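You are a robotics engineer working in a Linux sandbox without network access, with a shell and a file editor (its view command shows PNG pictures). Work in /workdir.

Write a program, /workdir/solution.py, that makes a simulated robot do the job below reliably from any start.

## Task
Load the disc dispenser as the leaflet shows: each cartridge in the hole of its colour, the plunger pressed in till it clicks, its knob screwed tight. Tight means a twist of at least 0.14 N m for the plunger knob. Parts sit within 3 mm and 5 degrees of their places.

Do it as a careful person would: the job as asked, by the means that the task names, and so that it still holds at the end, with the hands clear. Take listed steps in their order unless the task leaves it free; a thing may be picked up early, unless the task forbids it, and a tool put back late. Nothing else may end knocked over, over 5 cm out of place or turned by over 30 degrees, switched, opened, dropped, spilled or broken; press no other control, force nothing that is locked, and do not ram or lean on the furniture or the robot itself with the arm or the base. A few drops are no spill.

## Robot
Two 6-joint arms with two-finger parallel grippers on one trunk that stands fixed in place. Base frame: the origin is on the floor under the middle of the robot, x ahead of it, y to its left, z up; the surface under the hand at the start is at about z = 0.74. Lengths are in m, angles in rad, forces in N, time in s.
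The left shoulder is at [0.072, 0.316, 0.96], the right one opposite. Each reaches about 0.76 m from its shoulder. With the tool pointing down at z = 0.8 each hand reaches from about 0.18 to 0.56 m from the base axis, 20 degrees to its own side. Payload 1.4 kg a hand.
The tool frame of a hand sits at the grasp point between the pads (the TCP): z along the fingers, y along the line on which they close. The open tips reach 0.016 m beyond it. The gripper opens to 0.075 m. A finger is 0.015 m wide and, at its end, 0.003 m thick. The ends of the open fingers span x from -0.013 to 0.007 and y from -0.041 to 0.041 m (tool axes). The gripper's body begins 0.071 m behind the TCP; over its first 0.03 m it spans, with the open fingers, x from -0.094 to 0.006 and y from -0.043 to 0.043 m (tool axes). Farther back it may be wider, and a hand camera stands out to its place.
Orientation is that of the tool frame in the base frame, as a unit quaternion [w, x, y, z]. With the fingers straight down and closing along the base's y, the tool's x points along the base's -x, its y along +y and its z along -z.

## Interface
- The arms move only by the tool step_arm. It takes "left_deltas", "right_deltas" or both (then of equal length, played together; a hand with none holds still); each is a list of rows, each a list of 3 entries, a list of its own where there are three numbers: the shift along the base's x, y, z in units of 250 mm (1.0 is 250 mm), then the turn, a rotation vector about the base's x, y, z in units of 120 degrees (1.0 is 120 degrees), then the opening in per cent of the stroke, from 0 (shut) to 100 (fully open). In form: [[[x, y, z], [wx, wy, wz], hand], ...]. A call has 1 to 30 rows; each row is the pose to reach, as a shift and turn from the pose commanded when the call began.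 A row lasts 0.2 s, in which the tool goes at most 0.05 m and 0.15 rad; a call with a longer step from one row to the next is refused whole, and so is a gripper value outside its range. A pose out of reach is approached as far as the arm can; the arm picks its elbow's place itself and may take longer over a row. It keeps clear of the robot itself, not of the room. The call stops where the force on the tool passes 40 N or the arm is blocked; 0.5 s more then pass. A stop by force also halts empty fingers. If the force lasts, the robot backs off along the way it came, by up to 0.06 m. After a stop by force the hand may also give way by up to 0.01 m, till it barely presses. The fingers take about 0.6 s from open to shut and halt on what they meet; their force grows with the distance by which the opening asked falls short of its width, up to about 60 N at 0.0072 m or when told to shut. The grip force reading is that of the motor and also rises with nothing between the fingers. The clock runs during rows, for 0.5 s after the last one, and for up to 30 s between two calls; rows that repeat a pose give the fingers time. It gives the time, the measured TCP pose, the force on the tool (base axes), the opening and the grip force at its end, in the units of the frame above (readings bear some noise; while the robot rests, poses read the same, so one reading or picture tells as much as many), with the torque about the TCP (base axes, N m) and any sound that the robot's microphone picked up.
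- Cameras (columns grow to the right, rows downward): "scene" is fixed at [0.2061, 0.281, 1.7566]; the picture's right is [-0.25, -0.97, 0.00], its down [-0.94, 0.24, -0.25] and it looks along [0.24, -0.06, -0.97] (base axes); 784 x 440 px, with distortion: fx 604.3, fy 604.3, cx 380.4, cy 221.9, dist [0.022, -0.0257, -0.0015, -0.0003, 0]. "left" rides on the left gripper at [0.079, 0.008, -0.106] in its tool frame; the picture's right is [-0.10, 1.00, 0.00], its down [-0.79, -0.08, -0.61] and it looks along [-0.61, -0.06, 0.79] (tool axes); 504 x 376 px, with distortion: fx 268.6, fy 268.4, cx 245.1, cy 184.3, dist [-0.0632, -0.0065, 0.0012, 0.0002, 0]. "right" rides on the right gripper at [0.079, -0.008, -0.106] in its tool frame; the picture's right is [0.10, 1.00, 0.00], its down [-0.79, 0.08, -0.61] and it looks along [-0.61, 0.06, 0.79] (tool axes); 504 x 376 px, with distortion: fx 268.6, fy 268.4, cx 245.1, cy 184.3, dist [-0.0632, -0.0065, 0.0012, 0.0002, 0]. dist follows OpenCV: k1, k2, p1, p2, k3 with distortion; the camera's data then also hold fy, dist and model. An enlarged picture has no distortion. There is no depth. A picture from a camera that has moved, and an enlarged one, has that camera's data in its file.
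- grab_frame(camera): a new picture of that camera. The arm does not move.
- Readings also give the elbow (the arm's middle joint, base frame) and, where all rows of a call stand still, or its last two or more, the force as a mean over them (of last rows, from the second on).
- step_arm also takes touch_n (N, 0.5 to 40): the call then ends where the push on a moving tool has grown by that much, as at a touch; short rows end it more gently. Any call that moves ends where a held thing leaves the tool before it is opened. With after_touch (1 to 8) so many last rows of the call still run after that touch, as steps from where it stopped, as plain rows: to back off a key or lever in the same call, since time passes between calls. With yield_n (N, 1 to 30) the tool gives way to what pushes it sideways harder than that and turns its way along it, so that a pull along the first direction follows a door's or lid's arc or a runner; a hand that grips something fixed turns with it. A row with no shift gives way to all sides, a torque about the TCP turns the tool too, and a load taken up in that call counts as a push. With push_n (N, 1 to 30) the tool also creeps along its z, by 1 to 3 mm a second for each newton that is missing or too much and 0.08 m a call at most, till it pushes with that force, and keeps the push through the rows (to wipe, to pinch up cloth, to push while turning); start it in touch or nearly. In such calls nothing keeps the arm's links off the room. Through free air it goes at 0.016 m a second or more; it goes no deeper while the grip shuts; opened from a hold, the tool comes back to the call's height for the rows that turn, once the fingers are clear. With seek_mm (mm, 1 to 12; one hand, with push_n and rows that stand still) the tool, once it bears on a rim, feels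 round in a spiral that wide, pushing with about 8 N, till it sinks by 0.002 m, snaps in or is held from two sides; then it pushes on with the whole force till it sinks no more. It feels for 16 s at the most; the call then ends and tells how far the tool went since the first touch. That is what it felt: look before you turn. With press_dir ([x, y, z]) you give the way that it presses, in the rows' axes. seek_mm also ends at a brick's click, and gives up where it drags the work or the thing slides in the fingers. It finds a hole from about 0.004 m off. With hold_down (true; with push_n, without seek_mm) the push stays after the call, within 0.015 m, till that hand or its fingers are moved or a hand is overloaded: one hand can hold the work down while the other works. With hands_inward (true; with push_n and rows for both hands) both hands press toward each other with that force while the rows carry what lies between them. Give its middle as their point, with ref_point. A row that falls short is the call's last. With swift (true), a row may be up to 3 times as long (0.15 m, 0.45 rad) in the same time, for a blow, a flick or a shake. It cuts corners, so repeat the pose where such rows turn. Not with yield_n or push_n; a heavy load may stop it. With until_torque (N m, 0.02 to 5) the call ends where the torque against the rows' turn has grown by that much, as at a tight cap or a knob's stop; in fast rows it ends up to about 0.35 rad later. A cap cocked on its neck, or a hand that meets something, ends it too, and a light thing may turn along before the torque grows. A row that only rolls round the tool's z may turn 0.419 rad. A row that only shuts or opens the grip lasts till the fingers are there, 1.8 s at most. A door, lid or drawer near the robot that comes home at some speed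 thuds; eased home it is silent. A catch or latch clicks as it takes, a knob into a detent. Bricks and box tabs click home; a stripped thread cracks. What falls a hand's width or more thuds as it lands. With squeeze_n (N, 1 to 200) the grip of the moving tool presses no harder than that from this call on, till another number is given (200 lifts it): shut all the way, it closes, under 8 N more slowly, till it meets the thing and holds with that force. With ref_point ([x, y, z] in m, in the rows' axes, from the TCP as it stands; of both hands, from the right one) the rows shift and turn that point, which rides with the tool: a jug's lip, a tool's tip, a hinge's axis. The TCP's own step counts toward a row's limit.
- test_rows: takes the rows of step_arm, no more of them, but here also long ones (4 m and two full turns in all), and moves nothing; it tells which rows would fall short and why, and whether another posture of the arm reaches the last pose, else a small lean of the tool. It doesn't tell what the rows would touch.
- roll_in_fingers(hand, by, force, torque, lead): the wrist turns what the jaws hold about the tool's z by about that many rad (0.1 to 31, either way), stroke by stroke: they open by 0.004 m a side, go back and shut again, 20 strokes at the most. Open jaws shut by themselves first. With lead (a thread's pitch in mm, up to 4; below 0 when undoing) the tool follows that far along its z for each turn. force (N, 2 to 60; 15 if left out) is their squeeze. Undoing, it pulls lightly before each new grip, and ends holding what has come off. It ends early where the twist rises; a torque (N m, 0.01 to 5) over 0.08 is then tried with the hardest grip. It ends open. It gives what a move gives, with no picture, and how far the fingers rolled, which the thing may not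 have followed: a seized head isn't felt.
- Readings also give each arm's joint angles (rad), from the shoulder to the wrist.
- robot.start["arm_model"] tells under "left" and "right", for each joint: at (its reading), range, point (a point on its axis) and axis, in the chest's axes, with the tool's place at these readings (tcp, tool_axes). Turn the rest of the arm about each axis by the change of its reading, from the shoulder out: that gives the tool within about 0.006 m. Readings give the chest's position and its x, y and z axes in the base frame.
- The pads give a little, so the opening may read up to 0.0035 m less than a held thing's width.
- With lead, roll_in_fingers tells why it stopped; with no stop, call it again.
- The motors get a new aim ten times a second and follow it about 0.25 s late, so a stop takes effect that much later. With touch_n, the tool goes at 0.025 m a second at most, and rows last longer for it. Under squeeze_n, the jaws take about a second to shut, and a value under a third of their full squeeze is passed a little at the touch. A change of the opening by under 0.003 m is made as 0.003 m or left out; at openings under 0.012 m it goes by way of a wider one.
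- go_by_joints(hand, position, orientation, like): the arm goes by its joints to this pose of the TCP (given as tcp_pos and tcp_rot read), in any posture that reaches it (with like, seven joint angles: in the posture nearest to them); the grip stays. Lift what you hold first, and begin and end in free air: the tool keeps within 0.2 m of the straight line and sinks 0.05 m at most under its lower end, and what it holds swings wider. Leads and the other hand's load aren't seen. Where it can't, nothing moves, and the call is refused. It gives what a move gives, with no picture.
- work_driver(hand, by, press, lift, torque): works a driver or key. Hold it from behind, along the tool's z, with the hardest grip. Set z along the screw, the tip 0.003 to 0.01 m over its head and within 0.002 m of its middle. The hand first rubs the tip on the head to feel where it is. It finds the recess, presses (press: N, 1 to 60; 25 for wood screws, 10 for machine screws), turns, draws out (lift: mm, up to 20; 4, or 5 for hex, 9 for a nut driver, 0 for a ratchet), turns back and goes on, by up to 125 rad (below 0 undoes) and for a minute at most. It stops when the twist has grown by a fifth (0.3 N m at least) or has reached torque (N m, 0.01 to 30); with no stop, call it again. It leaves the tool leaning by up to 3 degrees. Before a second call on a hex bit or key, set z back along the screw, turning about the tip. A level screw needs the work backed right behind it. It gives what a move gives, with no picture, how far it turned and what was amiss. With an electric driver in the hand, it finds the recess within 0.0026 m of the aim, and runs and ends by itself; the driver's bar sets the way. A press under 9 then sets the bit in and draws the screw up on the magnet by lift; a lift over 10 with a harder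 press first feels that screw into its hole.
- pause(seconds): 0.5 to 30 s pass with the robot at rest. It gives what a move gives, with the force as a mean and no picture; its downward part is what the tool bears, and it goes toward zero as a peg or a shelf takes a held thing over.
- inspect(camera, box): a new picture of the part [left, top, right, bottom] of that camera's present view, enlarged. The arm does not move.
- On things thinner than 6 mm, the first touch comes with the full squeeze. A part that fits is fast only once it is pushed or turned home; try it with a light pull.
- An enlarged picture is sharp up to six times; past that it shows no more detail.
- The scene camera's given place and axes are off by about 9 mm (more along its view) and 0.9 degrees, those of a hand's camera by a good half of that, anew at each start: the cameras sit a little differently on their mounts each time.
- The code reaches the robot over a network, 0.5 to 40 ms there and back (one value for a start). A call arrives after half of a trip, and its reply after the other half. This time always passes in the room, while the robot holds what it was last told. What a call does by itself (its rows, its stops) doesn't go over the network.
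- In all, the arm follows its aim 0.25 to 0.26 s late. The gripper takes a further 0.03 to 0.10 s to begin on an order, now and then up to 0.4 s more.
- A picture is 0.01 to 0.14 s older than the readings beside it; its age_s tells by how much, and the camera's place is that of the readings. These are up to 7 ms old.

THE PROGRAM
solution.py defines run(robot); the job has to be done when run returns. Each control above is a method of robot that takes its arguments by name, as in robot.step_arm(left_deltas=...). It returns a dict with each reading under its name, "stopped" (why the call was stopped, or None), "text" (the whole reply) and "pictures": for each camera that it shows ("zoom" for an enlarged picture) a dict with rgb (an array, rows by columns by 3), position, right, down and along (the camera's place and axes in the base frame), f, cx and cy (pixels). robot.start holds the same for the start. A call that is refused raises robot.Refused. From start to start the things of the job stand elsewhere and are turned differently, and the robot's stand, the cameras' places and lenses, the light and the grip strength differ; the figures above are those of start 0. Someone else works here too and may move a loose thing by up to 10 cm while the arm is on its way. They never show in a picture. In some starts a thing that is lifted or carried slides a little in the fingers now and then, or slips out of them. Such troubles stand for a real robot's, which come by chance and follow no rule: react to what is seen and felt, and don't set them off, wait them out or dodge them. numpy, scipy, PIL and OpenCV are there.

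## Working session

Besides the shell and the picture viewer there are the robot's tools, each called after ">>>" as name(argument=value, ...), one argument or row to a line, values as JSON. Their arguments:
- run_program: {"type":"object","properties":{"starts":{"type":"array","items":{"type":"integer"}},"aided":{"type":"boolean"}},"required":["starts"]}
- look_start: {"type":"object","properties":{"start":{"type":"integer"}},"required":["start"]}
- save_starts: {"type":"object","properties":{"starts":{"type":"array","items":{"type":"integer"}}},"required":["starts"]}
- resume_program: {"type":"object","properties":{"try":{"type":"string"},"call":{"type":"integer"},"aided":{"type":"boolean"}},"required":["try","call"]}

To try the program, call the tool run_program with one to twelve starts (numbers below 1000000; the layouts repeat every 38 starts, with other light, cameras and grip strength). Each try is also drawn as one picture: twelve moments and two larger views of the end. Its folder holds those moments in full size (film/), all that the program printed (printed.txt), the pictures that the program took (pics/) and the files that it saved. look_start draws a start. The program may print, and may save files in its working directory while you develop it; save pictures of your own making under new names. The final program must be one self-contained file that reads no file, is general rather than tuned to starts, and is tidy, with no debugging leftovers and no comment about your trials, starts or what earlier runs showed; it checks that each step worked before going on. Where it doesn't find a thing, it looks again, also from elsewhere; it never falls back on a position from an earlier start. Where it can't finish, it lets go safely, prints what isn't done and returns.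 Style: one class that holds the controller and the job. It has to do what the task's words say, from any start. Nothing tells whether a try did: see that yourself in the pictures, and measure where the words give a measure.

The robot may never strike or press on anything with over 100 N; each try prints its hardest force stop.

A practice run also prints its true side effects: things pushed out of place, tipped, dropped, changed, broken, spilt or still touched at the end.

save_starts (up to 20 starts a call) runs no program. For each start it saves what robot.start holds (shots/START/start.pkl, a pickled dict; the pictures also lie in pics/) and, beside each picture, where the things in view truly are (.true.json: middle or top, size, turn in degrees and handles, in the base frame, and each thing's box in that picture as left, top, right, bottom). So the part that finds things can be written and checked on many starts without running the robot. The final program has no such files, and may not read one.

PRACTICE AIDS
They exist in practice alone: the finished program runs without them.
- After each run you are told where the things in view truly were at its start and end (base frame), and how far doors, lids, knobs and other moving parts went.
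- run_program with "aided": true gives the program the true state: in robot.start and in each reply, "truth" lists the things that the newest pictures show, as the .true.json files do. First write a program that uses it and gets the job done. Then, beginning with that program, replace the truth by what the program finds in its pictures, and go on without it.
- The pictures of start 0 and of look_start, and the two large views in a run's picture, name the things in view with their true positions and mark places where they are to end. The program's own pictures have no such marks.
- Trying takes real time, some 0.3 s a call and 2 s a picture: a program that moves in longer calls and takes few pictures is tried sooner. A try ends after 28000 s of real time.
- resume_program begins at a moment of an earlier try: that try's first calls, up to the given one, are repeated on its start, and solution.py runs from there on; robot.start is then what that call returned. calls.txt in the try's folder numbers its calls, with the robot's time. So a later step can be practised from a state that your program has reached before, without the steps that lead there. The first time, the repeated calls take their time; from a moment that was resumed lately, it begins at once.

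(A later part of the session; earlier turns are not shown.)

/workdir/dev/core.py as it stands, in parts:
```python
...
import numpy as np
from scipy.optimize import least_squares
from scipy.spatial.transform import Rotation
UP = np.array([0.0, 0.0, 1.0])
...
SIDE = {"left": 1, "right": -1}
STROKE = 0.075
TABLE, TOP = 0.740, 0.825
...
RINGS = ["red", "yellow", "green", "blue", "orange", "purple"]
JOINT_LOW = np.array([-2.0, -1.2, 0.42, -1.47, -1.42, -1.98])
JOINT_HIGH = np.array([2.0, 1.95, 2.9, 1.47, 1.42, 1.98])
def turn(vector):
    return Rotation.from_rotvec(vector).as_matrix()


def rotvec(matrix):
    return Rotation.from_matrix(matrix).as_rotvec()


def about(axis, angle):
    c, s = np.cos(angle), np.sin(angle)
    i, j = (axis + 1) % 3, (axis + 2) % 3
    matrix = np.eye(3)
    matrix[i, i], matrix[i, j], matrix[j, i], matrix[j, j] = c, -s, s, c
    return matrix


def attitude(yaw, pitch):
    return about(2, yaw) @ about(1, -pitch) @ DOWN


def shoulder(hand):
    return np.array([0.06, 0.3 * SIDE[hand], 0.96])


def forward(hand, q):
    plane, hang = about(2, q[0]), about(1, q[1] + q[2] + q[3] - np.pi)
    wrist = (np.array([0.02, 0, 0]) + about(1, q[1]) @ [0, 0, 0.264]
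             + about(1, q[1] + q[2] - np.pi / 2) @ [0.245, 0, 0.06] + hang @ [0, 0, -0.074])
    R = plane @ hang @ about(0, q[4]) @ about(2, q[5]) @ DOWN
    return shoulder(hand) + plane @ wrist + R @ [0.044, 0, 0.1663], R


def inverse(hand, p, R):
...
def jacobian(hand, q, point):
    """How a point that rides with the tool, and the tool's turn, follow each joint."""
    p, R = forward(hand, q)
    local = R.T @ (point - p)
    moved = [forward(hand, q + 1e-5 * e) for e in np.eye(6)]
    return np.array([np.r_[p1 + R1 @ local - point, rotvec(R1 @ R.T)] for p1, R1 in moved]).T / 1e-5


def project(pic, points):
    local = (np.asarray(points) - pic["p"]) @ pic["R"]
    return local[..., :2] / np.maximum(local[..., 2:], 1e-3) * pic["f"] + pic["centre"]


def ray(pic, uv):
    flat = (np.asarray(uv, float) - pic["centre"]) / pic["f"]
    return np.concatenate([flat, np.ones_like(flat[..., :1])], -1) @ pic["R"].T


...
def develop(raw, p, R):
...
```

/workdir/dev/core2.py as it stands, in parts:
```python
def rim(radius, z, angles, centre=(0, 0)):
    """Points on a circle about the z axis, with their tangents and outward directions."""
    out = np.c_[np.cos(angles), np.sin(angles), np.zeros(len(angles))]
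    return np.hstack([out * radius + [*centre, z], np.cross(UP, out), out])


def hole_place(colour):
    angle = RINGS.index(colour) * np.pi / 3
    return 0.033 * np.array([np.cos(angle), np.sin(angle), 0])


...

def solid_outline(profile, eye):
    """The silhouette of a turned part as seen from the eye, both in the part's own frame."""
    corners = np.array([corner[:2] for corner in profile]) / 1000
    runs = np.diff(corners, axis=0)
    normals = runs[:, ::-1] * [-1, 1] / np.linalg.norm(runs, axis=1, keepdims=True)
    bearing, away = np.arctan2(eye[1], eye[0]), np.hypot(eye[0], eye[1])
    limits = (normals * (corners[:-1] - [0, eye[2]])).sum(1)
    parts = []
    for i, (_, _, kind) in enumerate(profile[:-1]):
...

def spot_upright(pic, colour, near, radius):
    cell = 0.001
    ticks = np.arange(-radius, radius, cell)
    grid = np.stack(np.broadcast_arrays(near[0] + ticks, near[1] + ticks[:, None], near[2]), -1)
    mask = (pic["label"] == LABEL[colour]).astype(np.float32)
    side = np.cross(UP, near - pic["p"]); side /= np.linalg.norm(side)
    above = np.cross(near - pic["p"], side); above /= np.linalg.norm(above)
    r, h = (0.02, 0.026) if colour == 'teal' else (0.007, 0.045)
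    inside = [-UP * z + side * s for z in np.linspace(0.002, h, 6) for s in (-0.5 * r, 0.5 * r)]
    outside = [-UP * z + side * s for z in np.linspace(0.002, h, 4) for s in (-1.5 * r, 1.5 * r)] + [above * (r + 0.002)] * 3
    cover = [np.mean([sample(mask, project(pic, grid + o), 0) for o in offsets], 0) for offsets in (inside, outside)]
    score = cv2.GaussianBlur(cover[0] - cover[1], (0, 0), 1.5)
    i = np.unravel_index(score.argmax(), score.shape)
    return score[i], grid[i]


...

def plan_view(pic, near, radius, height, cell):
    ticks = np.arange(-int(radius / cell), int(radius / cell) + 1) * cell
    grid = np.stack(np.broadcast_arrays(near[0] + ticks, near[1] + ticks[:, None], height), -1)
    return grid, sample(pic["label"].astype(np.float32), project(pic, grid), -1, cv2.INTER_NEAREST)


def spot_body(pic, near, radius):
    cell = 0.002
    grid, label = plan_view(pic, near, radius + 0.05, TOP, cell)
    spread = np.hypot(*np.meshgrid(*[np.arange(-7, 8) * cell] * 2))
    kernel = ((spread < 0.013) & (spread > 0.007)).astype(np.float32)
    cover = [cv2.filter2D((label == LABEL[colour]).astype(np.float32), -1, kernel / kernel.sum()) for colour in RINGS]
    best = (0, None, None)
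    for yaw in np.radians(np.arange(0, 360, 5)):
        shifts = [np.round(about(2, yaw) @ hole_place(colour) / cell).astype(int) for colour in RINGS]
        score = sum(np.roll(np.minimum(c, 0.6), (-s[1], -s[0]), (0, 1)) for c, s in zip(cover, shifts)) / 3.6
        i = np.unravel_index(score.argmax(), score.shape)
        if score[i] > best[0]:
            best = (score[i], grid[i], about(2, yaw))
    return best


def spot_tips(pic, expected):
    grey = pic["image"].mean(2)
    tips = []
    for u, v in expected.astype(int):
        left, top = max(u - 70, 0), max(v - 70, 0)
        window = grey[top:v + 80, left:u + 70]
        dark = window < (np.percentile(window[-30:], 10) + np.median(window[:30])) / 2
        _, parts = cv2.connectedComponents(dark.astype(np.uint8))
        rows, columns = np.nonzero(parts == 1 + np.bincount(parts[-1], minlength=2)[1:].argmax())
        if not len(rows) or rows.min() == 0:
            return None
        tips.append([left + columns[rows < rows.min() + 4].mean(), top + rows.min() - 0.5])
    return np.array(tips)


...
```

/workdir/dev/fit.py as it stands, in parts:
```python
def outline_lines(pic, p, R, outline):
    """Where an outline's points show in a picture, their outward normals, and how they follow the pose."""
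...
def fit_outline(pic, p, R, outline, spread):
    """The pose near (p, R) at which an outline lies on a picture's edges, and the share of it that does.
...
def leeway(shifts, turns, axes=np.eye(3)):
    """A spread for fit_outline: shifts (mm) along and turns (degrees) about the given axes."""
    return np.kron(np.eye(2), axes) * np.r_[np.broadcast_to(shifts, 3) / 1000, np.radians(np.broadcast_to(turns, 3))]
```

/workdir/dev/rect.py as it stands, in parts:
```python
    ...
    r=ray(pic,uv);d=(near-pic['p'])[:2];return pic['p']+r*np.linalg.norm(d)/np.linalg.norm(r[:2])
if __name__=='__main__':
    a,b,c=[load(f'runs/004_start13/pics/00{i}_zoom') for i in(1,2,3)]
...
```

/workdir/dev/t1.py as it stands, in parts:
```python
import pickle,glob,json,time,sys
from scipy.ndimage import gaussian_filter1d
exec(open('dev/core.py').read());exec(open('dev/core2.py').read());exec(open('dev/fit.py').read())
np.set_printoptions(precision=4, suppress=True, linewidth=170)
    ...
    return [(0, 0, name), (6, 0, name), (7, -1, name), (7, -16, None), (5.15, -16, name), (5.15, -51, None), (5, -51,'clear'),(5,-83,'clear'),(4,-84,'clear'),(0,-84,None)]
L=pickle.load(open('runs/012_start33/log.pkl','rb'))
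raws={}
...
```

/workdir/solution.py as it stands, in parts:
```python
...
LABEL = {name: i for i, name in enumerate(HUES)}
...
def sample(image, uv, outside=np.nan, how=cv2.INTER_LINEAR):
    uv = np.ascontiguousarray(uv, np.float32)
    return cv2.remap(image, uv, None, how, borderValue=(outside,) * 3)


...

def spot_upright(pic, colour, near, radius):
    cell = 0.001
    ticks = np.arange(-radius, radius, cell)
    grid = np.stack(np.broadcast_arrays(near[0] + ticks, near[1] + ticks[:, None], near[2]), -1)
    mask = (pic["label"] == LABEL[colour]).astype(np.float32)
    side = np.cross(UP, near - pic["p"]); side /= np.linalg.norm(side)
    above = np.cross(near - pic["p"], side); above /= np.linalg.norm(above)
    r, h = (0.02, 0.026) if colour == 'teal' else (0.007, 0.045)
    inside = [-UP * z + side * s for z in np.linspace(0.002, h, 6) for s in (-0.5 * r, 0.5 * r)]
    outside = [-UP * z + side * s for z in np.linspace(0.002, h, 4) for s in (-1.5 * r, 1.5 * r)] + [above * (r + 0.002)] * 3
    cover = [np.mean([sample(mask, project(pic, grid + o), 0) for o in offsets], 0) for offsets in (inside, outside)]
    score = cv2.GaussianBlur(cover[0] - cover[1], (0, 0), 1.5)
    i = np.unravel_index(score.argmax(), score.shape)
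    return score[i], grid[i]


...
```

View /workdir/v/a.png

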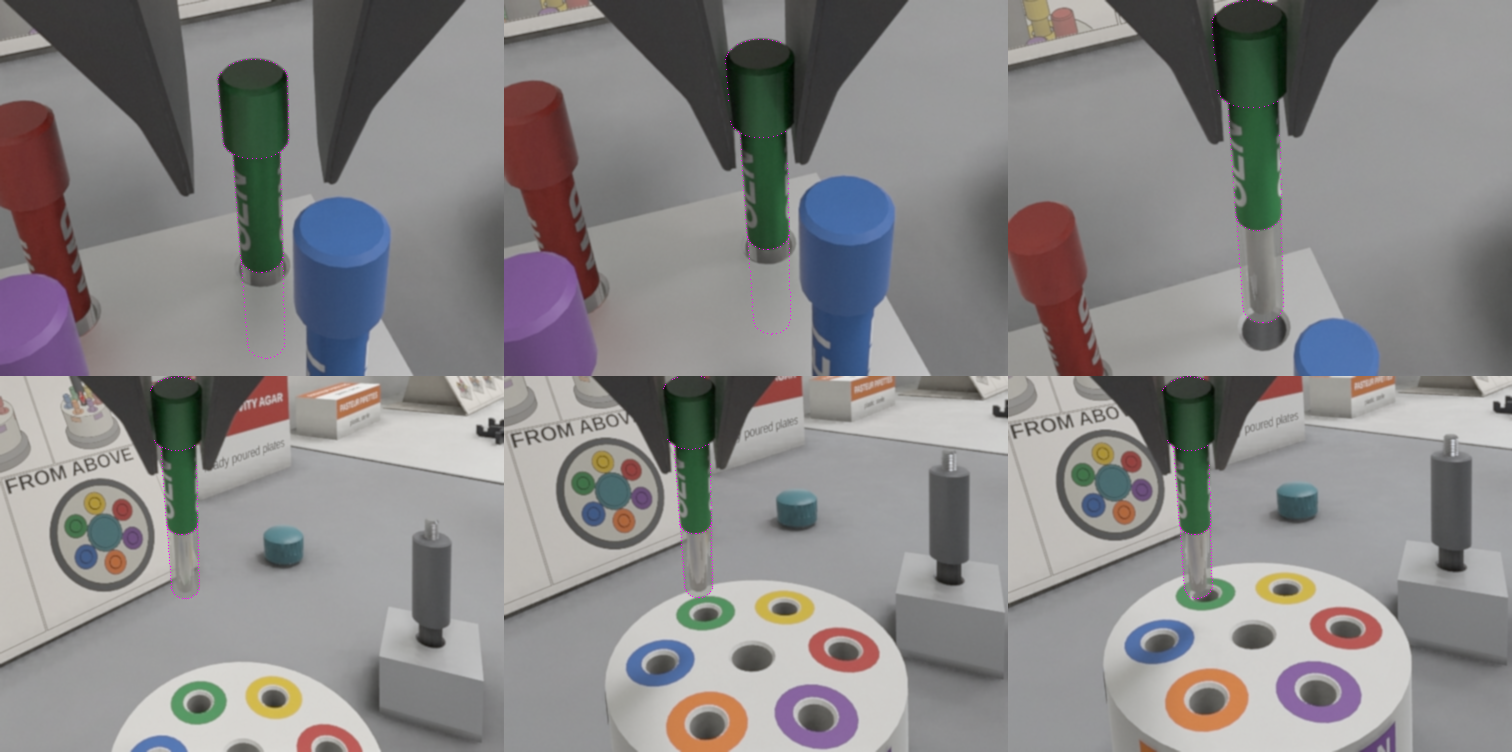

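```bash
cd /workdir; mkdir -p src; python3 - <<'E'
import re
core=open('dev/core.py').read(); c2=open('dev/core2.py').read(); fit=open('dev/fit.py').read()
core=core.replace("from scipy.optimize","from scipy.ndimage import gaussian_filter1d\nfrom scipy.optimize")
open('src/a.py','w').write(core)
def fn(src,name):
    m=re.search(r'^def %s\(.*?(?=^def |^class |\Z)'%name,src,re.S|re.M); return m.group(0).rstrip()+'\n\n\n'
out='\n\n'
for n in ['rim','hole_place']: out+=fn(c2,n)
out+='''def body_outline(eye):
    angles = np.linspace(0, 2 * np.pi, 40, endpoint=False)
    return [(rim(0.0123, 0, angles, hole_place(colour)[:2]), colour) for colour in RINGS]


def profile_of(name):
    """Radius and height (mm, from the top) of a part's corners, with the look of the face that follows each."""
    if name == "plunger":
        return [(0, 0, "metal"), (3, 0, "metal"), (4, -1, "metal"), (4, -11, "grey"), (10, -11, "grey"), (11, -12, "grey"),
                (11, -65, "grey"), (10, -66, "grey"), (7, -66, "dark"), (7, -115, "dark"), (6, -116, "dark"), (0, -116, None)]
    if name == "knob":
        return [(0, 0, "teal"), (7, -0.5, "teal"), (14, -2.3, "teal"), (20.2, -6.5, "teal"), (20.2, -20, "teal"), (20, -27, "teal"),
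                (19, -28, None), (0, -28, None)]
    return [(0, 0, name), (6, 0, name), (7, -1, name), (7, -16, None), (5.15, -16, name), (5.15, -51, None),
            (5, -51, "clear"), (5, -83, "clear"), (4, -84, "clear"), (0, -84, None)]


'''
for n in ['solid_outline']: out+=fn(c2,n)
out+=fit.strip()+'\n\n\n'
for n in ['spot_upright','plan_view','spot_body','spot_tips']: out+=fn(c2,n)
open('src/b.py','w').write(out.rstrip()+'\n')
E
cat > src/c.py <<'E'


PAD = np.array([-0.002, 0.0, 0.004])
TIP = np.array([0.005, 0.0, 0.0158])
Shape = namedtuple("Shape", "length radius hold opening squeeze standing seat")
SHAPES = {colour: Shape(0.084, 0.007, 0.008, 0.028, 30, 0.829, 0.034) for colour in RINGS}
SHAPES["plunger"] = Shape(0.116, 0.011, 0.022, 0.036, 55, 0.861, 0.066)
SHAPES["knob"] = Shape(0.031, 0.0202, 0.015, 0.058, 30, 0.771, 0.086)


def hand_points(opening):
    """Points on the fingers, the gripper's body and its camera (tool frame), each with the room it should have."""
    fingers = [[x, side * (opening / 2 + out * (0.003 + 0.2 * (0.016 - z))), z, 0.005]
               for z in np.linspace(0.016, -0.064, 9) for x in (-0.011, 0.006) for side in (-1, 1) for out in (0, 1)]
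    housing = [[x, y, -0.071, 0.015] for x in np.linspace(-0.094, 0.006, 6) for y in np.linspace(-0.043, 0.043, 5)]
    camera = [[x, y, z, 0.02] for x in (0.04, 0.07, 0.1) for y in (-0.02, 0, 0.02) for z in (-0.13, -0.1)]
    return np.array(fingers + housing + camera)


def clearance(points, posts):
    """How far points are from the table and from upright posts (x, y, radius, top); negative inside them."""
    aside = np.linalg.norm(points[..., None, :2] - posts[:, :2], axis=-1) - posts[:, 2]
    above = points[..., None, 2] - posts[:, 3]
    apart = np.hypot(np.maximum(aside, 0), np.maximum(above, 0)) + np.minimum(np.maximum(aside, above), 0)
    return np.minimum(apart.min(-1, initial=1), points[..., 2] - TABLE)


def grasp_pose(name, p, R, spin, pitch):
    tool_R = R @ attitude(spin, pitch)
    return p - R[:, 2] * SHAPES[name].hold - tool_R @ PAD, tool_R


class Loader:
    def __init__(self, robot):
        self.robot = robot
        self.state = dict(robot.start)
        self.lens = {name: dict(raw) for name, raw in robot.start["pictures"].items()}
        self.aim, self.mount, self.offset, self.drag, self.bias, self.opening = {}, {}, {}, {}, {}, {}
        for hand in SIDE:
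            self.aim[hand] = self.motors(hand)
            self.offset[hand], self.bias[hand] = np.zeros(6), np.zeros(6)
            self.drag[hand] = np.array([6, 22, 14, 12, 11, 12]) / 1000
            self.opening[hand] = STROKE
            p, R = self.tool(hand)
            raw = self.lens[hand]
            axes = np.array([raw["right"], raw["down"], raw["along"]]).T
            self.mount[hand] = R.T @ (raw["position"] - p), turn(rotvec(R.T @ axes))
        self.calibrated = set()
        self.poses = {}
        self.stands = {}
        self.held = None

    def motors(self, hand):
        j, side = self.state[hand + "_joint angles"], SIDE[hand]
        return np.array([-side * j[0], j[1], j[3], j[4], side * (j[5] - np.pi / 2), side * j[6]])

    def tool(self, hand):
        return forward(hand, self.motors(hand) + self.offset[hand])

    def command(self, hand, aims, **options):
        rows = []
        for aim in aims:
            last = rows[-1] if rows else self.aim[hand]
            (p0, R0), (p1, R1) = forward(hand, last), forward(hand, aim)
            count = int(max(np.linalg.norm(p1 - p0) / 0.045, np.linalg.norm(rotvec(R1 @ R0.T)) / 0.135)) + 1
            rows += list(np.linspace(last, aim, count + 1)[1:])
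        for chunk in np.array_split(rows, (len(rows) + 29) // 30):
            p0, R0 = forward(hand, self.aim[hand])
            deltas = [[((p - p0) / 0.25).tolist(), (rotvec(R @ R0.T) / np.radians(120)).tolist(),
                       float(100 * self.opening[hand] / STROKE)] for p, R in (forward(hand, q) for q in chunk)]
            reply = self.robot.step_arm(**{hand + "_deltas": deltas}, **options)
            self.state.update(reply)
            self.aim[hand] = chunk[-1]
            if reply["stopped"]:
                print('STOP', reply["stopped"])
                self.aim[hand] = self.motors(hand) + self.bias[hand]
                return False
        return True

    def drive(self, hand, path, learn=True, **options):
        path = np.vstack([self.motors(hand), path])
        lead = np.clip(np.diff(path, axis=0) * (len(path) - 1) / 0.002, -1, 1)
        aims = path[1:] + self.bias[hand] + lead * self.drag[hand]
        first = path[0] + self.bias[hand] + 0.8 * lead[0] * self.drag[hand]
        rest = path[-1] + self.bias[hand] + 0.4 * lead[-1] * self.drag[hand]
        if not self.command(hand, [first, *aims, aims[-1], aims[-1], rest], **options):
            return False
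        if learn:
            short = np.clip(path[-1] - self.motors(hand), -0.01, 0.01) * (np.abs(lead[-1]) == 1)
            self.bias[hand] += 0.2 * short
            self.drag[hand] = np.clip(self.drag[hand] + 0.2 * short * lead[-1], 0.002, 0.045)
        return True

    def move(self, hand, p, R=None, pace=0.03, **options):
        """Take the TCP to a pose, sweeping round the shoulder."""
        p0, R0 = self.tool(hand)
        R = R0 if R is None else R
        start, end = p0 - shoulder(hand), p - shoulder(hand)
        sweep = np.arctan2(end[1], end[0]) - np.arctan2(start[1], start[0])
        end, swing = about(2, -sweep) @ end, rotvec(about(2, -sweep) @ R @ R0.T)
        count = int(max(np.linalg.norm(p - p0) / pace, np.linalg.norm(rotvec(R @ R0.T)) / 0.11)) + 2
        shares = np.linspace(0, 1, count + 1)[1:]
        shares = 0.5 * shares + 0.25 * (1 - np.cos(np.pi * shares))
        path = [inverse(hand, shoulder(hand) + start + s * (end - start), turn(s * swing) @ R0)
                + [s * sweep, 0, 0, 0, 0, 0] - self.offset[hand] for s in shares]
        return self.drive(hand, path, **options)

    def nudge(self, hand, change, **options):
        return self.drive(hand, [self.motors(hand) + change], **options)

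    def rise(self, hand, height, **options):
        p = self.tool(hand)[0]
        return p[2] > height - 0.008 or self.move(hand, np.r_[p[:2], height], **options)

    def grip(self, hand, opening, force=None):
        self.opening[hand] = opening
        self.command(hand, [self.aim[hand]] * 3, **({"squeeze_n": force} if force else {}))
        return self.state[hand + "_width"]

    def park(self, hand):
        self.rise(hand, 0.95)
        self.move(hand, np.array([0.24, 0.46 * SIDE[hand], 0.99]), attitude(0, 0))

    def camera(self, name):
        raw = self.lens[name]
        if name in SIDE:
            p, R = self.tool(name)
            p, R = p + R @ self.mount[name][0], R @ self.mount[name][1]
        else:
            p, R = raw["position"], np.array([raw["right"], raw["down"], raw["along"]]).T
        return {"p": p, "R": R, "f": raw["f"], "centre": np.array([raw["cx"], raw["cy"]])}

    def look(self, name, points, margin):
        camera = self.camera(name)
        points = np.atleast_2d(points)
        uv = project(camera, points)
        pad = margin * camera["f"] / np.maximum((points - camera["p"]) @ camera["R"][:, 2:], 0.05)
        size = np.array(self.lens[name]["rgb"].shape[1::-1])
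        low = np.clip((uv - pad).min(0), 0, size - 40)
        high = np.clip((uv + pad).max(0), low + 40, size)
        raw = self.robot.inspect(camera=name, box=[int(v) for v in (*low, *high)])["pictures"]["zoom"]
        return develop(raw, camera["p"], camera["R"])

    def posts(self, without=()):
        """The things on the table as upright posts: x, y, radius and top."""
        posts = [[*post] for stand in self.stands.values() for post in stand]
        for name, (p, R) in self.poses.items():
            if name in without or (self.held and name == self.held[0]):
                continue
            if name == "body":
                posts.append([*p[:2], 0.054, p[2]])
            else:
                shape = SHAPES[name]
                spots = p - np.linspace(0, shape.length, 1 + int(8 * np.hypot(*R[:2, 2])))[:, None] * R[:, 2]
                posts += [[x, y, shape.radius, z + shape.radius * np.hypot(*R[:2, 2])] for x, y, z in spots]
        return np.reshape(posts, (-1, 4))

    def fit(self, hand, pic, name, p, R, spread):
        """Fit a thing's outline, leaving out what the fingers and the other things hide."""
        posts, (tool_p, tool_R) = self.posts([name]), self.tool(hand)
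        gap = self.state[hand + "_width"] / 2 - 0.0006

        def hidden(points):
            sight = pic["p"] - points
            sight /= np.linalg.norm(sight, axis=1, keepdims=True)
            lines = points[:, None] + sight[:, None] * np.arange(0.001, 0.09, 0.004)[:, None]
            x, y, z = np.moveaxis((lines - tool_p) @ tool_R, -1, 0)
            fingers = (np.abs(x + 0.003) < 0.011) & (z < 0.017) & (np.abs(y) > gap) & (np.abs(y) < gap + 0.007 - 0.2 * z)
            return (fingers | (clearance(lines, posts) < 0)).any(1)

        outline = body_outline if name == "body" else lambda eye: solid_outline(profile_of(name), eye)
        result = fit_outline({**pic, "hidden": hidden}, p, R, outline, spread)
        self.note(name, {**pic, "hidden": hidden}, hand, result, outline)
        return result

    def see_tips(self, hand):
        p, R = self.tool(hand)
        gap = np.array([0, self.state[hand + "_width"] + 0.0031, 0])
        tips = np.array([TIP - gap / 2, TIP + gap / 2])
        pic = self.look(hand, p + tips @ R.T, 0.02)
        seen = spot_tips(pic, project(pic, p + tips @ R.T))
        if seen is None:
            return None
        rays = ray(pic, seen) @ R
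        rays *= np.linalg.lstsq(np.c_[-rays[0], rays[1]], gap, rcond=None)[0][:, None]
        return (tips - rays).mean(0) if np.linalg.norm(rays[1] - rays[0] - gap) < 0.002 else None

    def see_body(self, hand, radius=0.02):
        near = self.poses["body"][0]
        pic = self.look(hand, near, 0.045 + radius)
        score, p, R = spot_body(pic, near, radius)
        if score < 0.25:
            return False
        rough = hand not in self.calibrated
        p, R, share = self.fit(hand, pic, "body", p, R, leeway([4, 4, 8 if rough else 2], [3 if rough else 0.7] * 2 + [2]))
        if share > 0.4:
            self.poses["body"] = p, R
        return share > 0.4

    def see_part(self, hand, name, radius=0.02):
        p, R = self.poses[name]
        pic = self.look(hand, [p, p - R[:, 2] * min(SHAPES[name].length, 0.07)], SHAPES[name].radius + radius)
        if radius > 0.008:
            p = spot_upright(pic, name, p, radius)[1]
        p, R, share = self.fit(hand, pic, name, p, R, leeway([2.5, 2.5, 1.5], [1, 1, 0]))
        if share > 0.4:
            self.poses[name] = p, R
        return share > 0.4

    def held_pose(self, hand):
        p, R = self.tool(hand)
        return p + R @ self.held[1], R @ self.held[2]

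    def see_held(self, hand):
        name, (p, R), (tool_p, tool_R) = self.held[0], self.held_pose(hand), self.tool(hand)
        pic = self.look(hand, [p, p - R[:, 2] * SHAPES[name].length], SHAPES[name].radius + 0.006)
        p, R, share = self.fit(hand, pic, name, p, R, leeway([1.5, 0.7, 1.5], [0.7, 1.5, 0], tool_R))
        if share > 0.4:
            self.held = name, tool_R.T @ (p - tool_p), tool_R.T @ R
        return share > 0.4

    def fit_arm(self, hand, sightings):
        mount_p, mount_R = self.mount[hand]

        def mount(x):
            return TIP + x[6:9] + turn(x[9:]) @ (mount_p - TIP), turn(x[9:]) @ mount_R

        def bodies(x):
            camera_p, camera_R = mount(x)
            for q, p, R in sightings:
                tool_p, tool_R = forward(hand, q + x[:6])
                yield tool_p + tool_R @ (camera_p + camera_R @ p), tool_R @ camera_R @ R

        def misses(x):
            found = list(bodies(x))
            level = [[(p[2] - TOP) / 0.001, *(R[:2, 2] / 0.003)] for p, R in found]
            still = [[*((p1 - p0)[:2] / 0.0015), rotvec(R1 @ R0.T)[2] / 0.005]
                     for (p0, R0), (p1, R1) in zip(found, found[1:])]
            return np.r_[np.ravel(level), np.ravel(still), x[:6] / 0.03, x[6:9] / 0.0005, x[9:] / 0.007]

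        result = least_squares(misses, np.zeros(12), loss="soft_l1", x_scale=0.01)
        result = least_squares(misses, result.x, loss="cauchy", f_scale=2, x_scale=0.01)
        print('cal', hand, len(sightings), np.degrees(result.x[:6]).round(1), (result.x[6:9] * 1000).round(1), np.degrees(result.x[9:]).round(2), 'res', np.abs(result.fun[:-12]).max().round(1), np.std(result.fun[:-12]).round(2))
        self.offset[hand], self.mount[hand] = result.x[:6], mount(result.x)
        self.poses["body"] = list(bodies(result.x))[-1]
        self.calibrated.add(hand)

    def calibrate(self, hand):
        line = self.poses["body"][0] - shoulder(hand)
        sightings, mounts = [], []
        for swing, pitch in ((0.9, 0.5), (0.45, 0.15), (0, 0.7), (-0.45, 0.15), (-0.9, 0.5)):
            self.poses["body"] = np.r_[self.poses["body"][0][:2], TOP], self.poses["body"][1]
            for extra in np.arange(0, 0.8, 0.05):
                R = attitude(np.arctan2(line[1], line[0]) + swing * (1 - extra), pitch + extra * (0.8 - pitch) / 0.8)
                sight = R @ about(1, 0.3) @ [-0.61, 0, 0.79]
                p = self.poses["body"][0] - sight * max(0.22, 0.15 / -sight[2]) - R @ self.mount[hand][0]
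                p[2] = max(p[2], 0.93)
                if self.strain(hand, p, R) < 10:
                    break
            else:
                continue
            self.move(hand, p, R)
            if self.see_body(hand, 0.04):
                camera, (p, R) = self.camera(hand), self.poses["body"]
                sightings.append((self.motors(hand), camera["R"].T @ (p - camera["p"]), camera["R"].T @ R))
            mounts.append(self.see_tips(hand))
        self.mount[hand] = np.median([m for m in mounts if m is not None], 0), self.mount[hand][1]
        self.fit_arm(hand, sightings)

    def strain(self, hand, p, R):
        """0 for a pose well within the arm's reach, 10 at its limit and far more beyond."""
        q = inverse(hand, p, R) - self.offset[hand]
        spare = np.minimum(q - JOINT_LOW, JOINT_HIGH - q).min()
        return 10 * max(1 - spare / 0.4, 0) ** 3 + 1000 * (spare < 0)

    def best_spin(self, hand, name, p, R, pitch, lift, opening):
        """The cheapest way round to hold a part at a pose and as far as lift above it: its cost and the spin."""
        points, posts = hand_points(opening), self.posts([name])
        line = R.T @ (p - shoulder(hand))
        best = np.inf, 0
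        for swing in np.radians(np.arange(-100, 101, 10)):
            spin = np.arctan2(line[1], line[0]) + swing
            tool_p, tool_R = grasp_pose(name, p, R, spin, pitch)
            cost = swing ** 2 + max(self.strain(hand, tool_p + z * UP, tool_R) for z in (0, lift))
            if cost < min(best[0], 1000):
                tight = (1 - clearance(tool_p + points[:, :3] @ tool_R.T, posts) / points[:, 3]).max()
                best = min(best, (cost + 10 * max(tight, 0) ** 2 + 1000 * (tight > 0.8), spin))
        return best

    def target(self, name):
        """Where a part's top belongs."""
        p, R = self.poses["body"]
        return p + R @ (UP * SHAPES[name].seat + (hole_place(name) if name in RINGS else 0)), R

    def carry_lift(self, name, p):
        return max((0.905 if name == "knob" else 0.878) + SHAPES[name].length - p[2], 0.02)

    def plan(self, name):
        ways, shape = [], SHAPES[name]
        for hand in SIDE:
            for pitch in np.radians(np.arange(5, 61, 5)):
                ends = [self.best_spin(hand, name, p, R, pitch, self.carry_lift(name, p), shape.opening)
                        for p, R in (self.poses[name], self.target(name))]
                cost = ends[0][0] + ends[1][0] + 6 * (pitch - 0.4) ** 2 + (hand not in self.calibrated)
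                ways.append((cost, hand, pitch, ends[0][1]))
        return min(ways)

    def pick(self, hand, name, pitch, spin):
        shape = SHAPES[name]
        self.opening[hand] = shape.opening
        self.rise(hand, 0.93)
        p, R = grasp_pose(name, *self.poses[name], spin, pitch)
        self.move(hand, np.r_[p[:2], max(0.92, p[2] + 0.06)], R)
        for height, radius in ((0.055, 0.03), (0.028, 0.008), (0, 0.008), (0, 0.008), (0, 0.008)):
            self.move(hand, grasp_pose(name, self.poses[name][0], np.eye(3), spin, pitch)[0] + height * UP, R, pace=0.02)
            if not self.see_part(hand, name, radius):
                return False
            miss = grasp_pose(name, self.poses[name][0], np.eye(3), spin, pitch)[0] - self.tool(hand)[0]
            print('  pick', height, (miss * 1000).round(1))
            if np.linalg.norm(miss) < 0.0025:
                break
        width = self.grip(hand, 0, shape.squeeze)
        (p, R), (tool_p, tool_R) = self.poses[name], self.tool(hand)
        self.held = name, tool_R.T @ (p - tool_p) * [1, 0, 1], tool_R.T @ R
        self.see_held(hand)
        print('  width', width, self.lean(hand))
        self.move(hand, tool_p + 0.045 * UP, pace=0.01)
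        self.see_held(hand)
        print('  lifted', self.lean(hand))
        self.rise(hand, tool_p[2] + self.carry_lift(name, p))
        return True

    def tip_error(self, hand):
        """From the held part's lower end to where that end belongs."""
        name = self.held[0]
        (p, R), (goal_p, goal_R) = self.held_pose(hand), self.target(name)
        return goal_p - p - (goal_R - R)[:, 2] * SHAPES[name].length

    def present(self, hand, height, yaw=0.0, **options):
        """Hold the part upright, that far above its place."""
        (p, R), (tool_p, tool_R) = self.held_pose(hand), self.tool(hand)
        goal_p, goal_R = self.target(self.held[0])
        axis = np.cross(R[:, 2], UP)
        swing = about(2, yaw) @ turn(axis * np.arccos(min(R[2, 2], 1)) / (np.linalg.norm(axis) + 1e-9))
        return self.move(hand, goal_p + height * UP + swing @ (tool_p - p), swing @ tool_R, **options)

    def enter(self, hand, depth):
        """Bring the held part's lower end into its hole, which it reaches that far above its place."""
        name = self.held[0]
        for _ in range(3):
            self.present(hand, depth + 0.005, pace=0.012)
            for _ in range(8):
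                self.see_body(hand)
                p, R = self.held_pose(hand)
                J = jacobian(hand, self.motors(hand) + self.offset[hand], p - R[:, 2] * SHAPES[name].length)[:3]
                error = self.tip_error(hand) + depth * UP
                change = np.linalg.solve(J[:, [1, 3, 4]], error)
                miss = np.linalg.norm(J[:2, 3:5] @ change[1:])
                print('  trim', (error * 1000).round(1), round(miss * 1000, 1))
                if miss < 0.0007:
                    break
                self.nudge(hand, np.r_[0, 0, 0, change[1:], 0])
            self.nudge(hand, np.r_[0, (error[2] - 0.006) / J[2, 1], 0, 0, 0, 0], learn=False)
            self.see_body(hand)
            self.see_held(hand)
            error = self.tip_error(hand) + depth * UP
            print('  entered', (error * 1000).round(1), self.lean(hand))
            if error[2] > 0.002:
                return True
        return False

    def bring(self, hand, pitch):
        name = self.held[0]
        p, R = self.target(name)
        lift = self.carry_lift(name, p)
        spin = self.best_spin(hand, name, p, R, pitch, lift, SHAPES[name].opening)[1]
        tool_p, tool_R = grasp_pose(name, p, R, spin, pitch)
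        self.move(hand, tool_p + lift * UP, tool_R)
        self.see_held(hand)
        self.see_body(hand, 0.03)
        print('  over', self.lean(hand))
E
sed -i '1i from collections import namedtuple\n' src/a.py
cat > src/dev.py <<'E'


import pickle, time, atexit
np.set_printoptions(precision=4, suppress=True, linewidth=170)
class Dev(Loader):
    def __init__(self, robot):
        super().__init__(robot)
        self.log = []; self.truth = {}
        for t in robot.start.get('truth', []): self.truth.setdefault(t['name'], []).append(t)
    def note(self, name, pic, hand, result, outline):
        p, R, q = result
        jpg = cv2.imencode('.jpg', np.clip(pic['image'], 0, 255).astype(np.uint8), [1, 95])[1]
        e = dict(tag='%s %.2f t%.0f' % (name, q, self.state['clock']), name=name, jpg=jpg, uv=outline_lines(pic, p, R, outline)[0].astype(np.float32), pose=(p, R), q=q,
                 tool=self.tool(hand) if hand in SIDE else None, held=self.held, **{k: pic[k] for k in ('p', 'R', 'f', 'centre')})
        with open('log.pkl', 'ab') as f: pickle.dump(e, f)
        self.log.append(e['tag'])
        if q < .5: print('    low', len(self.log) - 1, e['tag'])
    def true(self, name, i=0): return np.array(self.truth[name][i]['centre'])
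    def lean(self, hand):
        p, R = self.held_pose(hand)
        return 'top %s lean %s #%d' % ((self.held[1] * 1000).round(1), np.degrees(R[:2, 2]).round(1), len(self.log) - 1)
    def from_truth(self):
        self.poses['body'] = np.r_[self.true('dispenser body')[:2], TOP], np.eye(3)
        for i, c in enumerate(RINGS): self.poses[c] = np.r_[self.true('disc cartridge', i)[:2], .829], np.eye(3)
        self.poses['plunger'] = np.r_[self.true('dispenser plunger')[:2], .861], np.eye(3)
        self.poses['knob'] = np.r_[self.true('plunger knob')[:2], .771], np.eye(3)
        for c in RINGS: self.stands[c] = [[*self.poses[c][0][:2], .028, .775]]
        self.stands['plunger'] = [[*self.poses['plunger'][0][:2], .035, .78]]
E
cat > dev/show.py <<'E'
import pickle,numpy as np,cv2,sys
def load(run):
    L=[]
    with open(run+'/log.pkl','rb') as f:
        while True:
            try: L.append(pickle.load(f))
            except EOFError: return L
if __name__=='__main__':
    L=load(sys.argv[1])
    idx=eval(sys.argv[2]) if len(sys.argv)>2 else range(len(L));sc=float(sys.argv[3]) if len(sys.argv)>3 else 1
    ims=[]
    for i in idx:
        im=(255*(cv2.imdecode(L[i]['jpg'],1)[...,::-1]/255.)**.75).astype(np.uint8);H,W=im.shape[:2]
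        im=cv2.resize(im,(int(504*sc),int(376*sc)),interpolation=cv2.INTER_AREA)
        for u,v in (L[i]['uv']+.5)*[504*sc/W,376*sc/H]:
            if 0<=u<im.shape[1] and 0<=v<im.shape[0]: im[int(v),int(u)]=(255,0,255)
        if W==504: im=im[::-1,::-1]
        im=im.copy();cv2.putText(im,f"{i} {L[i]['tag']}",(5,15),0,.5,(0,0,255),1);ims.append(im)
    n=int(3/sc)
    while len(ims)%n and len(ims)>n: ims.append(ims[0]*0)
    cv2.imwrite('v/a.png',np.vstack([np.hstack(ims[i:i+n]) for i in range(0,len(ims),n)]))
E
cat > dev/e7.py <<'E'
def run(robot):
    x = Dev(robot); x.from_truth(); last = None
    for name in ('green', 'yellow'):
        t = time.time(); cost, hand, pitch, spin = x.plan(name); print(name, 'plan', round(cost, 1), hand, np.degrees([pitch, spin]).round(), round(time.time() - t, 2))
        if hand != last: x.park('left' if hand == 'right' else 'right')
        last = hand
        if hand not in x.calibrated: x.calibrate(hand)
        if not x.pick(hand, name, pitch, spin): return
        x.bring(hand, pitch)
        if not x.enter(hand, .05): return
        for h in (.03, .012, 0, -.008, -.016):
            x.present(hand, h, pace=.006, learn=False); x.see_body(hand); x.see_held(hand)
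            print('  in', h, (x.tip_error(hand) * 1000).round(1), x.lean(hand), x.state[hand + '_wrist_force'])
            if x.tip_error(hand)[2] + h < -.006: break
        x.grip(hand, .024); x.see_held(hand); print('  free', (x.tip_error(hand) * 1000).round(1), x.lean(hand))
        x.poses[name] = x.held_pose(hand); x.held = None
        x.rise(hand, .93)
    x.park(hand)
E
cat src/a.py src/b.py src/c.py src/dev.py dev/e7.py > solution.py; python3 -c "import ast;ast.parse(open('solution.py').read())"
```

```text
(no output)
```

>>> run_program(
  starts=[33],
  aided=true,
)

```text
start 33: the program ran to its end; ended at 119 s after 109 calls; force stops 0; side effects: none; picture: runs/013_start33/film.png
truly, at the start (base frame, m): dispenser body middle [0.431, 0.005, 0.782], turned -162.0 degrees; disc cartridge middle [0.482, 0.187, 0.787], turned -98.0 degrees; disc cartridge middle [0.443, 0.237, 0.787], turned -98.0 degrees; disc cartridge middle [0.476, 0.142, 0.787], turned -98.0 degrees; disc cartridge middle [0.431, 0.148, 0.787], turned -98.0 degrees; disc cartridge middle [0.488, 0.231, 0.787], turned -98.0 degrees; disc cartridge middle [0.437, 0.192, 0.787], turned -98.0 degrees; dispenser plunger middle [0.432, -0.171, 0.803], turned -70.0 degrees; plunger knob middle [0.612, -0.255, 0.755], turned -44.0 degrees; plunger block middle [0.432, -0.171, 0.76], turned -70.0 degrees; cartridge block middle [0.46, 0.189, 0.757], turned -98.0 degrees
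truly, at the end (base frame, m): dispenser body middle [0.431, 0.005, 0.782], turned -162.0 degrees; disc cartridge middle [0.482, 0.187, 0.787], turned -98.0 degrees; disc cartridge middle [0.442, -0.027, 0.812], turned -128.0 degrees; disc cartridge middle [0.464, -0.002, 0.812], turned -113.0 degrees; disc cartridge middle [0.431, 0.148, 0.787], turned -98.0 degrees; disc cartridge middle [0.488, 0.231, 0.787], turned -98.0 degrees; disc cartridge middle [0.437, 0.192, 0.787], turned -98.0 degrees; dispenser plunger middle [0.432, -0.171, 0.803], turned -70.0 degrees; plunger knob middle [0.612, -0.255, 0.755], turned -44.0 degrees; plunger block middle [0.432, -0.171, 0.76], turned -70.0 degrees; cartridge block middle [0.46, 0.189, 0.757], turned -98.0 degrees
green plan 1.0 left [ 25. -21.] 0.11
cal left 5 [-0.  -0.3  0.6 -0.6  0.1 -2.6] [ 0.1  0.1 -0.1] [ 0.53 -0.31  0.06] res 1.7 0.67
  pick 0.055 [  5.1   1.9 -55.5]
  pick 0.028 [  0.4  -1.2 -27.6]
  pick 0 [-1.  -0.7  0.2]
  width 0.0129 top [-4.9 -0.2 -3.8] lean [0.4 0.4] #8
  lifted top [-4.8 -0.1 -4. ] lean [0.6 0.4] #9
  over top [-4.9 -0.1 -3.9] lean [0.4 0.5] #11
  trim [ 2.1  0.6 -3.6] 3.0
  trim [-0.8 -0.2 -4. ] 0.8
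  trim [-0.5  1.8 -4.2] 1.2
  trim [ 0.1 -0.7 -3.9] 1.7
  trim [-2.6  1.2 -4.6] 1.8
  trim [-2.1  0.8 -4.5] 1.3
  trim [-0.5 -0.3 -4.1] 1.0
  trim [ 0.6  1.4 -4.1] 1.7
  entered [-0.2  0.9  3. ] top [-4.9 -0.1 -3.9] lean [ 0.2 -0.2] #21
  in 0.03 [ -0.2   0.6 -29.5] top [-5.  -0.1 -3.7] lean [-0.1  0.2] #23 [-1.4, 0.2, 0.7]
    low 25 green 0.45 t63
  in 0.012 [ -0.9   1.2 -12.8] top [-4.9 -0.1 -3.7] lean [-0.4  0.5] #25 [-1.2, 0.7, 0.4]
    low 27 green 0.47 t65
  in 0 [-1.3  0.7 -0.2] top [-4.6 -0.1 -4.1] lean [-0.6  0.2] #27 [1.5, -0.7, 1.6]
    low 29 green 0.41 t67
  in -0.008 [-1.1  0.8  5.7] top [-4.5 -0.2 -4.3] lean [-0.4  0.3] #29 [-5.1, 2.2, 1.3]
    low 31 green 0.38 t70
  in -0.016 [-1.9  1.4  5.8] top [-4.5 -0.2 -4.3] lean [-0.7  0.4] #31 [-5.0, 3.0, 3.9]
    low 32 green 0.19 t71
  free [-1.1  0.8 10.5] top [-4.5 -0.2 -4.3] lean [-0.3  0.1] #32
yellow plan 0.0 left [25. -9.] 0.11
  pick 0.055 [  5.2   2.3 -56.5]
  pick 0.028 [  0.2   0.1 -26.8]
  pick 0 [-0.3  0.3  1.5]
  width 0.0129 top [-5.6 -0.2 -4.9] lean [ 0.2 -0.6] #36
  lifted top [-5.8 -0.3 -4.8] lean [ 0.4 -0.7] #37
  over top [-6.  -0.2 -4.5] lean [ 0.1 -0.3] #39
  trim [-1.2  1.1 -4.2] 0.5
  entered [-0.1  0.2  3.5] top [-5.9 -0.3 -4.6] lean [ 0.6 -0.6] #42
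  in 0.03 [ -0.1   0.2 -27.6] top [-5.9 -0.2 -4.5] lean [0.2 0. ] #44 [5.3, -4.8, 1.1]
  in 0.012 [ -1.5   1.4 -14.4] top [-5.8 -0.2 -4.6] lean [-0.8  0.7] #46 [-0.5, 0.0, 0.9]
    low 48 yellow 0.47 t104
  in 0 [-1.2  0.9 -1.9] top [-5.5 -0.3 -4.9] lean [-0.6  0.6] #48 [-3.4, 2.6, 1.0]
    low 50 yellow 0.41 t106
  in -0.008 [-1.2  0.9  5.8] top [-5.3 -0.3 -5.2] lean [-0.4  0.4] #50 [-2.1, 1.8, 0.5]
    low 52 yellow 0.43 t108
  in -0.016 [-1.9  1.5  5.7] top [-5.2 -0.2 -5.3] lean [-0.6  0.6] #52 [-1.9, 1.1, 5.0]
  free [-2.   1.3  5.6] top [-5.2 -0.3 -6.9] lean [-0.6  0.7] #53
```

```bash
cd /workdir; sed -i 's/0.028, 30, 0.829, 0.034/0.028, 30, 0.829, 0.029/' src/c.py
python3 - <<'E'
s=open('src/b.py').read()
s=s.replace('''def spot_upright(pic, colour, near, radius):
    cell = 0.001
    ticks = np.arange(-radius, radius, cell)
    grid = np.stack(np.broadcast_arrays(near[0] + ticks, near[1] + ticks[:, None], near[2]), -1)
    mask = (pic["label"] == LABEL[colour]).astype(np.float32)
''','''def spot_upright(pic, name, near, radius):
    cell = 0.001
    ticks = np.arange(-radius, radius, cell)
    grid = np.stack(np.broadcast_arrays(near[0] + ticks, near[1] + ticks[:, None], near[2]), -1)
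    colour = 'teal' if name == 'knob' else name
    mask = (pic["label"] == LABEL[colour]).astype(np.float32) if name != 'plunger' else -np.log(pic["image"].mean(2) + 10)
''').replace("r, h = (0.02, 0.026) if colour == 'teal' else (0.007, 0.045)","r, h = (0.02, 0.026) if colour == 'teal' else (0.011, 0.08) if name == 'plunger' else (0.007, 0.045)")
s=s.replace("cover = [np.mean([sample(mask, project(pic, grid + o), 0) for o in offsets], 0) for offsets in (inside, outside)]\n    score = cv2.GaussianBlur(cover[0] - cover[1], (0, 0), 1.5)","cover = [np.mean([sample(mask, project(pic, grid + o)) for o in offsets], 0) for offsets in (inside, outside)]\n    score = cv2.GaussianBlur(np.nan_to_num(cover[0] - cover[1]), (0, 0), 1.5)")
open('src/b.py','w').write(s)
E
cat > dev/e8.py <<'E'
K = np.array([80, 80, 80, 10, 10, 10.])
def run(robot):
    x = Dev(robot); x.from_truth(); name = 'plunger'
    cost, hand, pitch, spin = x.plan(name); print(name, 'plan', round(cost, 1), hand, np.degrees([pitch, spin]).round())
    x.park('left' if hand == 'right' else 'right')
    x.calibrate(hand)
    if not x.pick(hand, name, pitch, spin): return
    x.bring(hand, pitch)
    if not x.enter(hand, .05): return
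    for h in (.03, .015, .005, -.004):
        x.present(hand, h, pace=.006, learn=False); x.see_body(hand); x.see_held(hand)
        print('  in', h, (x.tip_error(hand) * 1000).round(1), x.lean(hand), x.state[hand + '_wrist_force'])
        if x.tip_error(hand)[2] + h < -.004: break
    print({k: v for k, v in x.state.items() if k not in ('truth', 'pictures', 'arm_model', 'text') and 'left' not in k})
    for F in range(4, 37, 4):
        q = x.motors(hand); J = jacobian(hand, q + x.offset[hand], x.held_pose(hand)[0])
        tau = J[:3].T @ [0, 0, -F]
        a = q + x.bias[hand] + tau / K
        ok = x.command(hand, [(x.aim[hand] + a) / 2, a, a, a]); text = x.state['text']
        q = x.motors(hand); J = jacobian(hand, q, forward(hand, q)[0]); w = np.r_[x.state[hand + '_wrist_force'], x.state[hand + '_moment']]
        x.see_body(hand); x.see_held(hand)
        print('F', F, w.round(2), 'K', (-(J.T @ w) / (a - q)).round(1), (x.tip_error(hand) * 1000).round(1), x.lean(hand), [l for l in text.split('\n') if 'sound' in l or 'click' in l])
        if 'click' in text or not ok: print(text[:600]); break
    x.command(hand, [x.motors(hand) + x.bias[hand]] * 3)
    x.grip(hand, .034); x.see_held(hand); print('  free', (x.tip_error(hand) * 1000).round(1), x.lean(hand))
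    x.poses[name] = x.held_pose(hand); x.held = None
    x.rise(hand, .95); x.see_part(hand, name, .008)
    name = 'knob'
    cost, hand, pitch, spin = x.plan(name); print(name, 'plan', round(cost, 1), hand, np.degrees([pitch, spin]).round())
    if not x.pick(hand, name, pitch, spin): return
    x.bring(hand, pitch)
    print({k: getattr(x, k) for k in ('offset', 'mount', 'bias', 'drag')})
E
cat src/a.py src/b.py src/c.py src/dev.py dev/e8.py > solution.py
```

```text
(no output)
```

>>> run_program(
  starts=[33],
  aided=true,
)

```text
start 33: the program ran to its end; ended at 85 s after 94 calls; force stops 0; side effects: none; picture: runs/014_start33/film.png
truly, at the start (base frame, m): dispenser body middle [0.431, 0.005, 0.782], turned -162.0 degrees; disc cartridge middle [0.482, 0.187, 0.787], turned -98.0 degrees; disc cartridge middle [0.443, 0.237, 0.787], turned -98.0 degrees; disc cartridge middle [0.476, 0.142, 0.787], turned -98.0 degrees; disc cartridge middle [0.431, 0.148, 0.787], turned -98.0 degrees; disc cartridge middle [0.488, 0.231, 0.787], turned -98.0 degrees; disc cartridge middle [0.437, 0.192, 0.787], turned -98.0 degrees; dispenser plunger middle [0.432, -0.171, 0.803], turned -70.0 degrees; plunger knob middle [0.612, -0.255, 0.755], turned -44.0 degrees; plunger block middle [0.432, -0.171, 0.76], turned -70.0 degrees; cartridge block middle [0.46, 0.189, 0.757], turned -98.0 degrees
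truly, at the end (base frame, m): dispenser body middle [0.431, 0.005, 0.782], turned -162.0 degrees; disc cartridge middle [0.482, 0.187, 0.787], turned -98.0 degrees; disc cartridge middle [0.443, 0.237, 0.787], turned -98.0 degrees; disc cartridge middle [0.476, 0.142, 0.787], turned -98.0 degrees; disc cartridge middle [0.431, 0.148, 0.787], turned -98.0 degrees; disc cartridge middle [0.488, 0.231, 0.787], turned -98.0 degrees; disc cartridge middle [0.437, 0.192, 0.787], turned -98.0 degrees; dispenser plunger middle [0.431, 0.005, 0.833], turned -50.0 degrees; plunger knob middle [0.612, -0.255, 0.755], turned -44.0 degrees; plunger block middle [0.432, -0.171, 0.76], turned -70.0 degrees; agar carton middle [0.845, -0.41, 0.82], turned -93.0 degrees; leaflet middle [0.767, 0.023, 0.873], turned -92.0 degrees; cartridge block middle [0.46, 0.189, 0.757], turned -98.0 degrees
n': [-0.0, 0.0, 0.9599], 'chest axes': [[1.0, 0.0, 0.0], [0.0, 1.0, 0.0], [0.0, 0.0, 1.0]], "right joints allow a turn about the tool's z of": [2.094, -2.094], 'right_mean force': [-0.15, 0.47, 0.96]}
F 4 [ 4.4   3.8   4.8  -0.29  0.33 -0.03] K [-379.9  120.9  200.2   45.8    8.    23.2] [  0.5   0.6 -10.2] top [-13.    0.1 -15.2] lean [0.7 0.6] #28 []
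F 8 [ 0.    0.5   7.   -0.12  0.18 -0.01] K [90.1 71.9 68.5  7.2 95.5 25.6] [  0.7   0.7 -10.1] top [-13.3   0.1 -15. ] lean [1.  0.9] #30 []
F 12 [ 2.    2.2  10.5  -0.22  0.28  0.02] K [230.   74.3  88.3  12.9 121.9  16.5] [ 0.9  0.8 -9.6] top [-13.6   0.1 -14.7] lean [1.5 1.3] #32 []
F 16 [ 5.3   4.2  10.7  -0.49  0.26 -0.03] K [1702.2   77.1   92.2   13.5  -57.  -247. ] [-2.1 -1.3  3. ] top [-14.1   0.1 -14. ] lean [1.1 1.1] #34 []
F 20 [ 0.8   0.7  18.2  -0.2   0.2  -0.05] K [576.8  76.9  75.2   9.   41.7  17.7] [-2.8 -2.   3.1] top [-13.9   0.1 -14.1] lean [1.1 0.9] #36 []
F 24 [-2.   -1.   21.7  -0.14  0.06 -0.04] K [-3069.1    72.6    66.9     5.4    82.4    29.1] [-3.2 -2.3  3.1] top [-13.8   0.1 -14.2] lean [1.2 1. ] #38 []
    low 39 body 0.13 t69
F 28 [ 1.3   0.6  26.2  -0.18  0.02 -0.02] K [2945.9   81.7   78.6   10.4  -17.   -11. ] [-1.3 -0.5  8.1] top [-13.6   0.1 -14.4] lean [1.5 1.4] #40 []
    low 41 body 0.12 t70
F 32 [ 0.5   0.8  30.1  -0.21  0.1  -0.04] K [-1475.     77.     76.1     9.7    36.3    29.6] [-0.8 -0.7  9. ] top [-13.5   0.1 -14.4] lean [1.5 1.2] #42 []
STOP stopped in row 3 (right hand): the arm was blocked; the commanded pose is now the measured one
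F 36 [-1.    0.3   2.5  -0.28  0.09 -0.08] K [-5068.5     3.9     2.5    -0.8    14.2     9.5] [-3.8 -2.7  2.9] top [-13.3   0.1 -14.6] lean [-0.4 -0.1] #44 []
clock: 71.4
left_tcp_pos: [0.2387, 0.4587, 0.9903]
left_tcp_rot: [-0.001, -0.001, 1.0, 0.0]
left_wrist_force: [-0.4, -0.1, 0.4]
left_moment: [0.01, 0.02, -0.02]
left_width: 0.075
left_finger_force: 0.0
left_joint angles: [-0.62, 0.007, 0.0, 1.778, 1.36, 1.571, -0.616]
left_elbow: [0.078, 0.313, 1.2241]
right_tcp_pos: [0.4287, 0.0085, 0.8736]
right_tcp_rot: [0.229, -0.318, 0.915, 0.102]
right_wrist_force: [-1.0, 0.3, 2.5]
right_moment: [-0.28, 0.09, -0.08]
right_width: 0.0206
right_finger_force: 55.7
right_joint angles: [0.682, 0.572, 0.0, 1.55, 0.515, 1.538, 0.023]
right_elbow: [0.1859, -0.197
  free [-1.  -0.9 -0.2] top [-12.2   0.1 -16.4] lean [0.6 0.5] #45
knob plan 4.7 right [30.  5.]
    low 47 knob 0.46 t83
  pick 0.055 [  2.6  -2.5 -44.8]
    low 48 knob 0.31 t85
```

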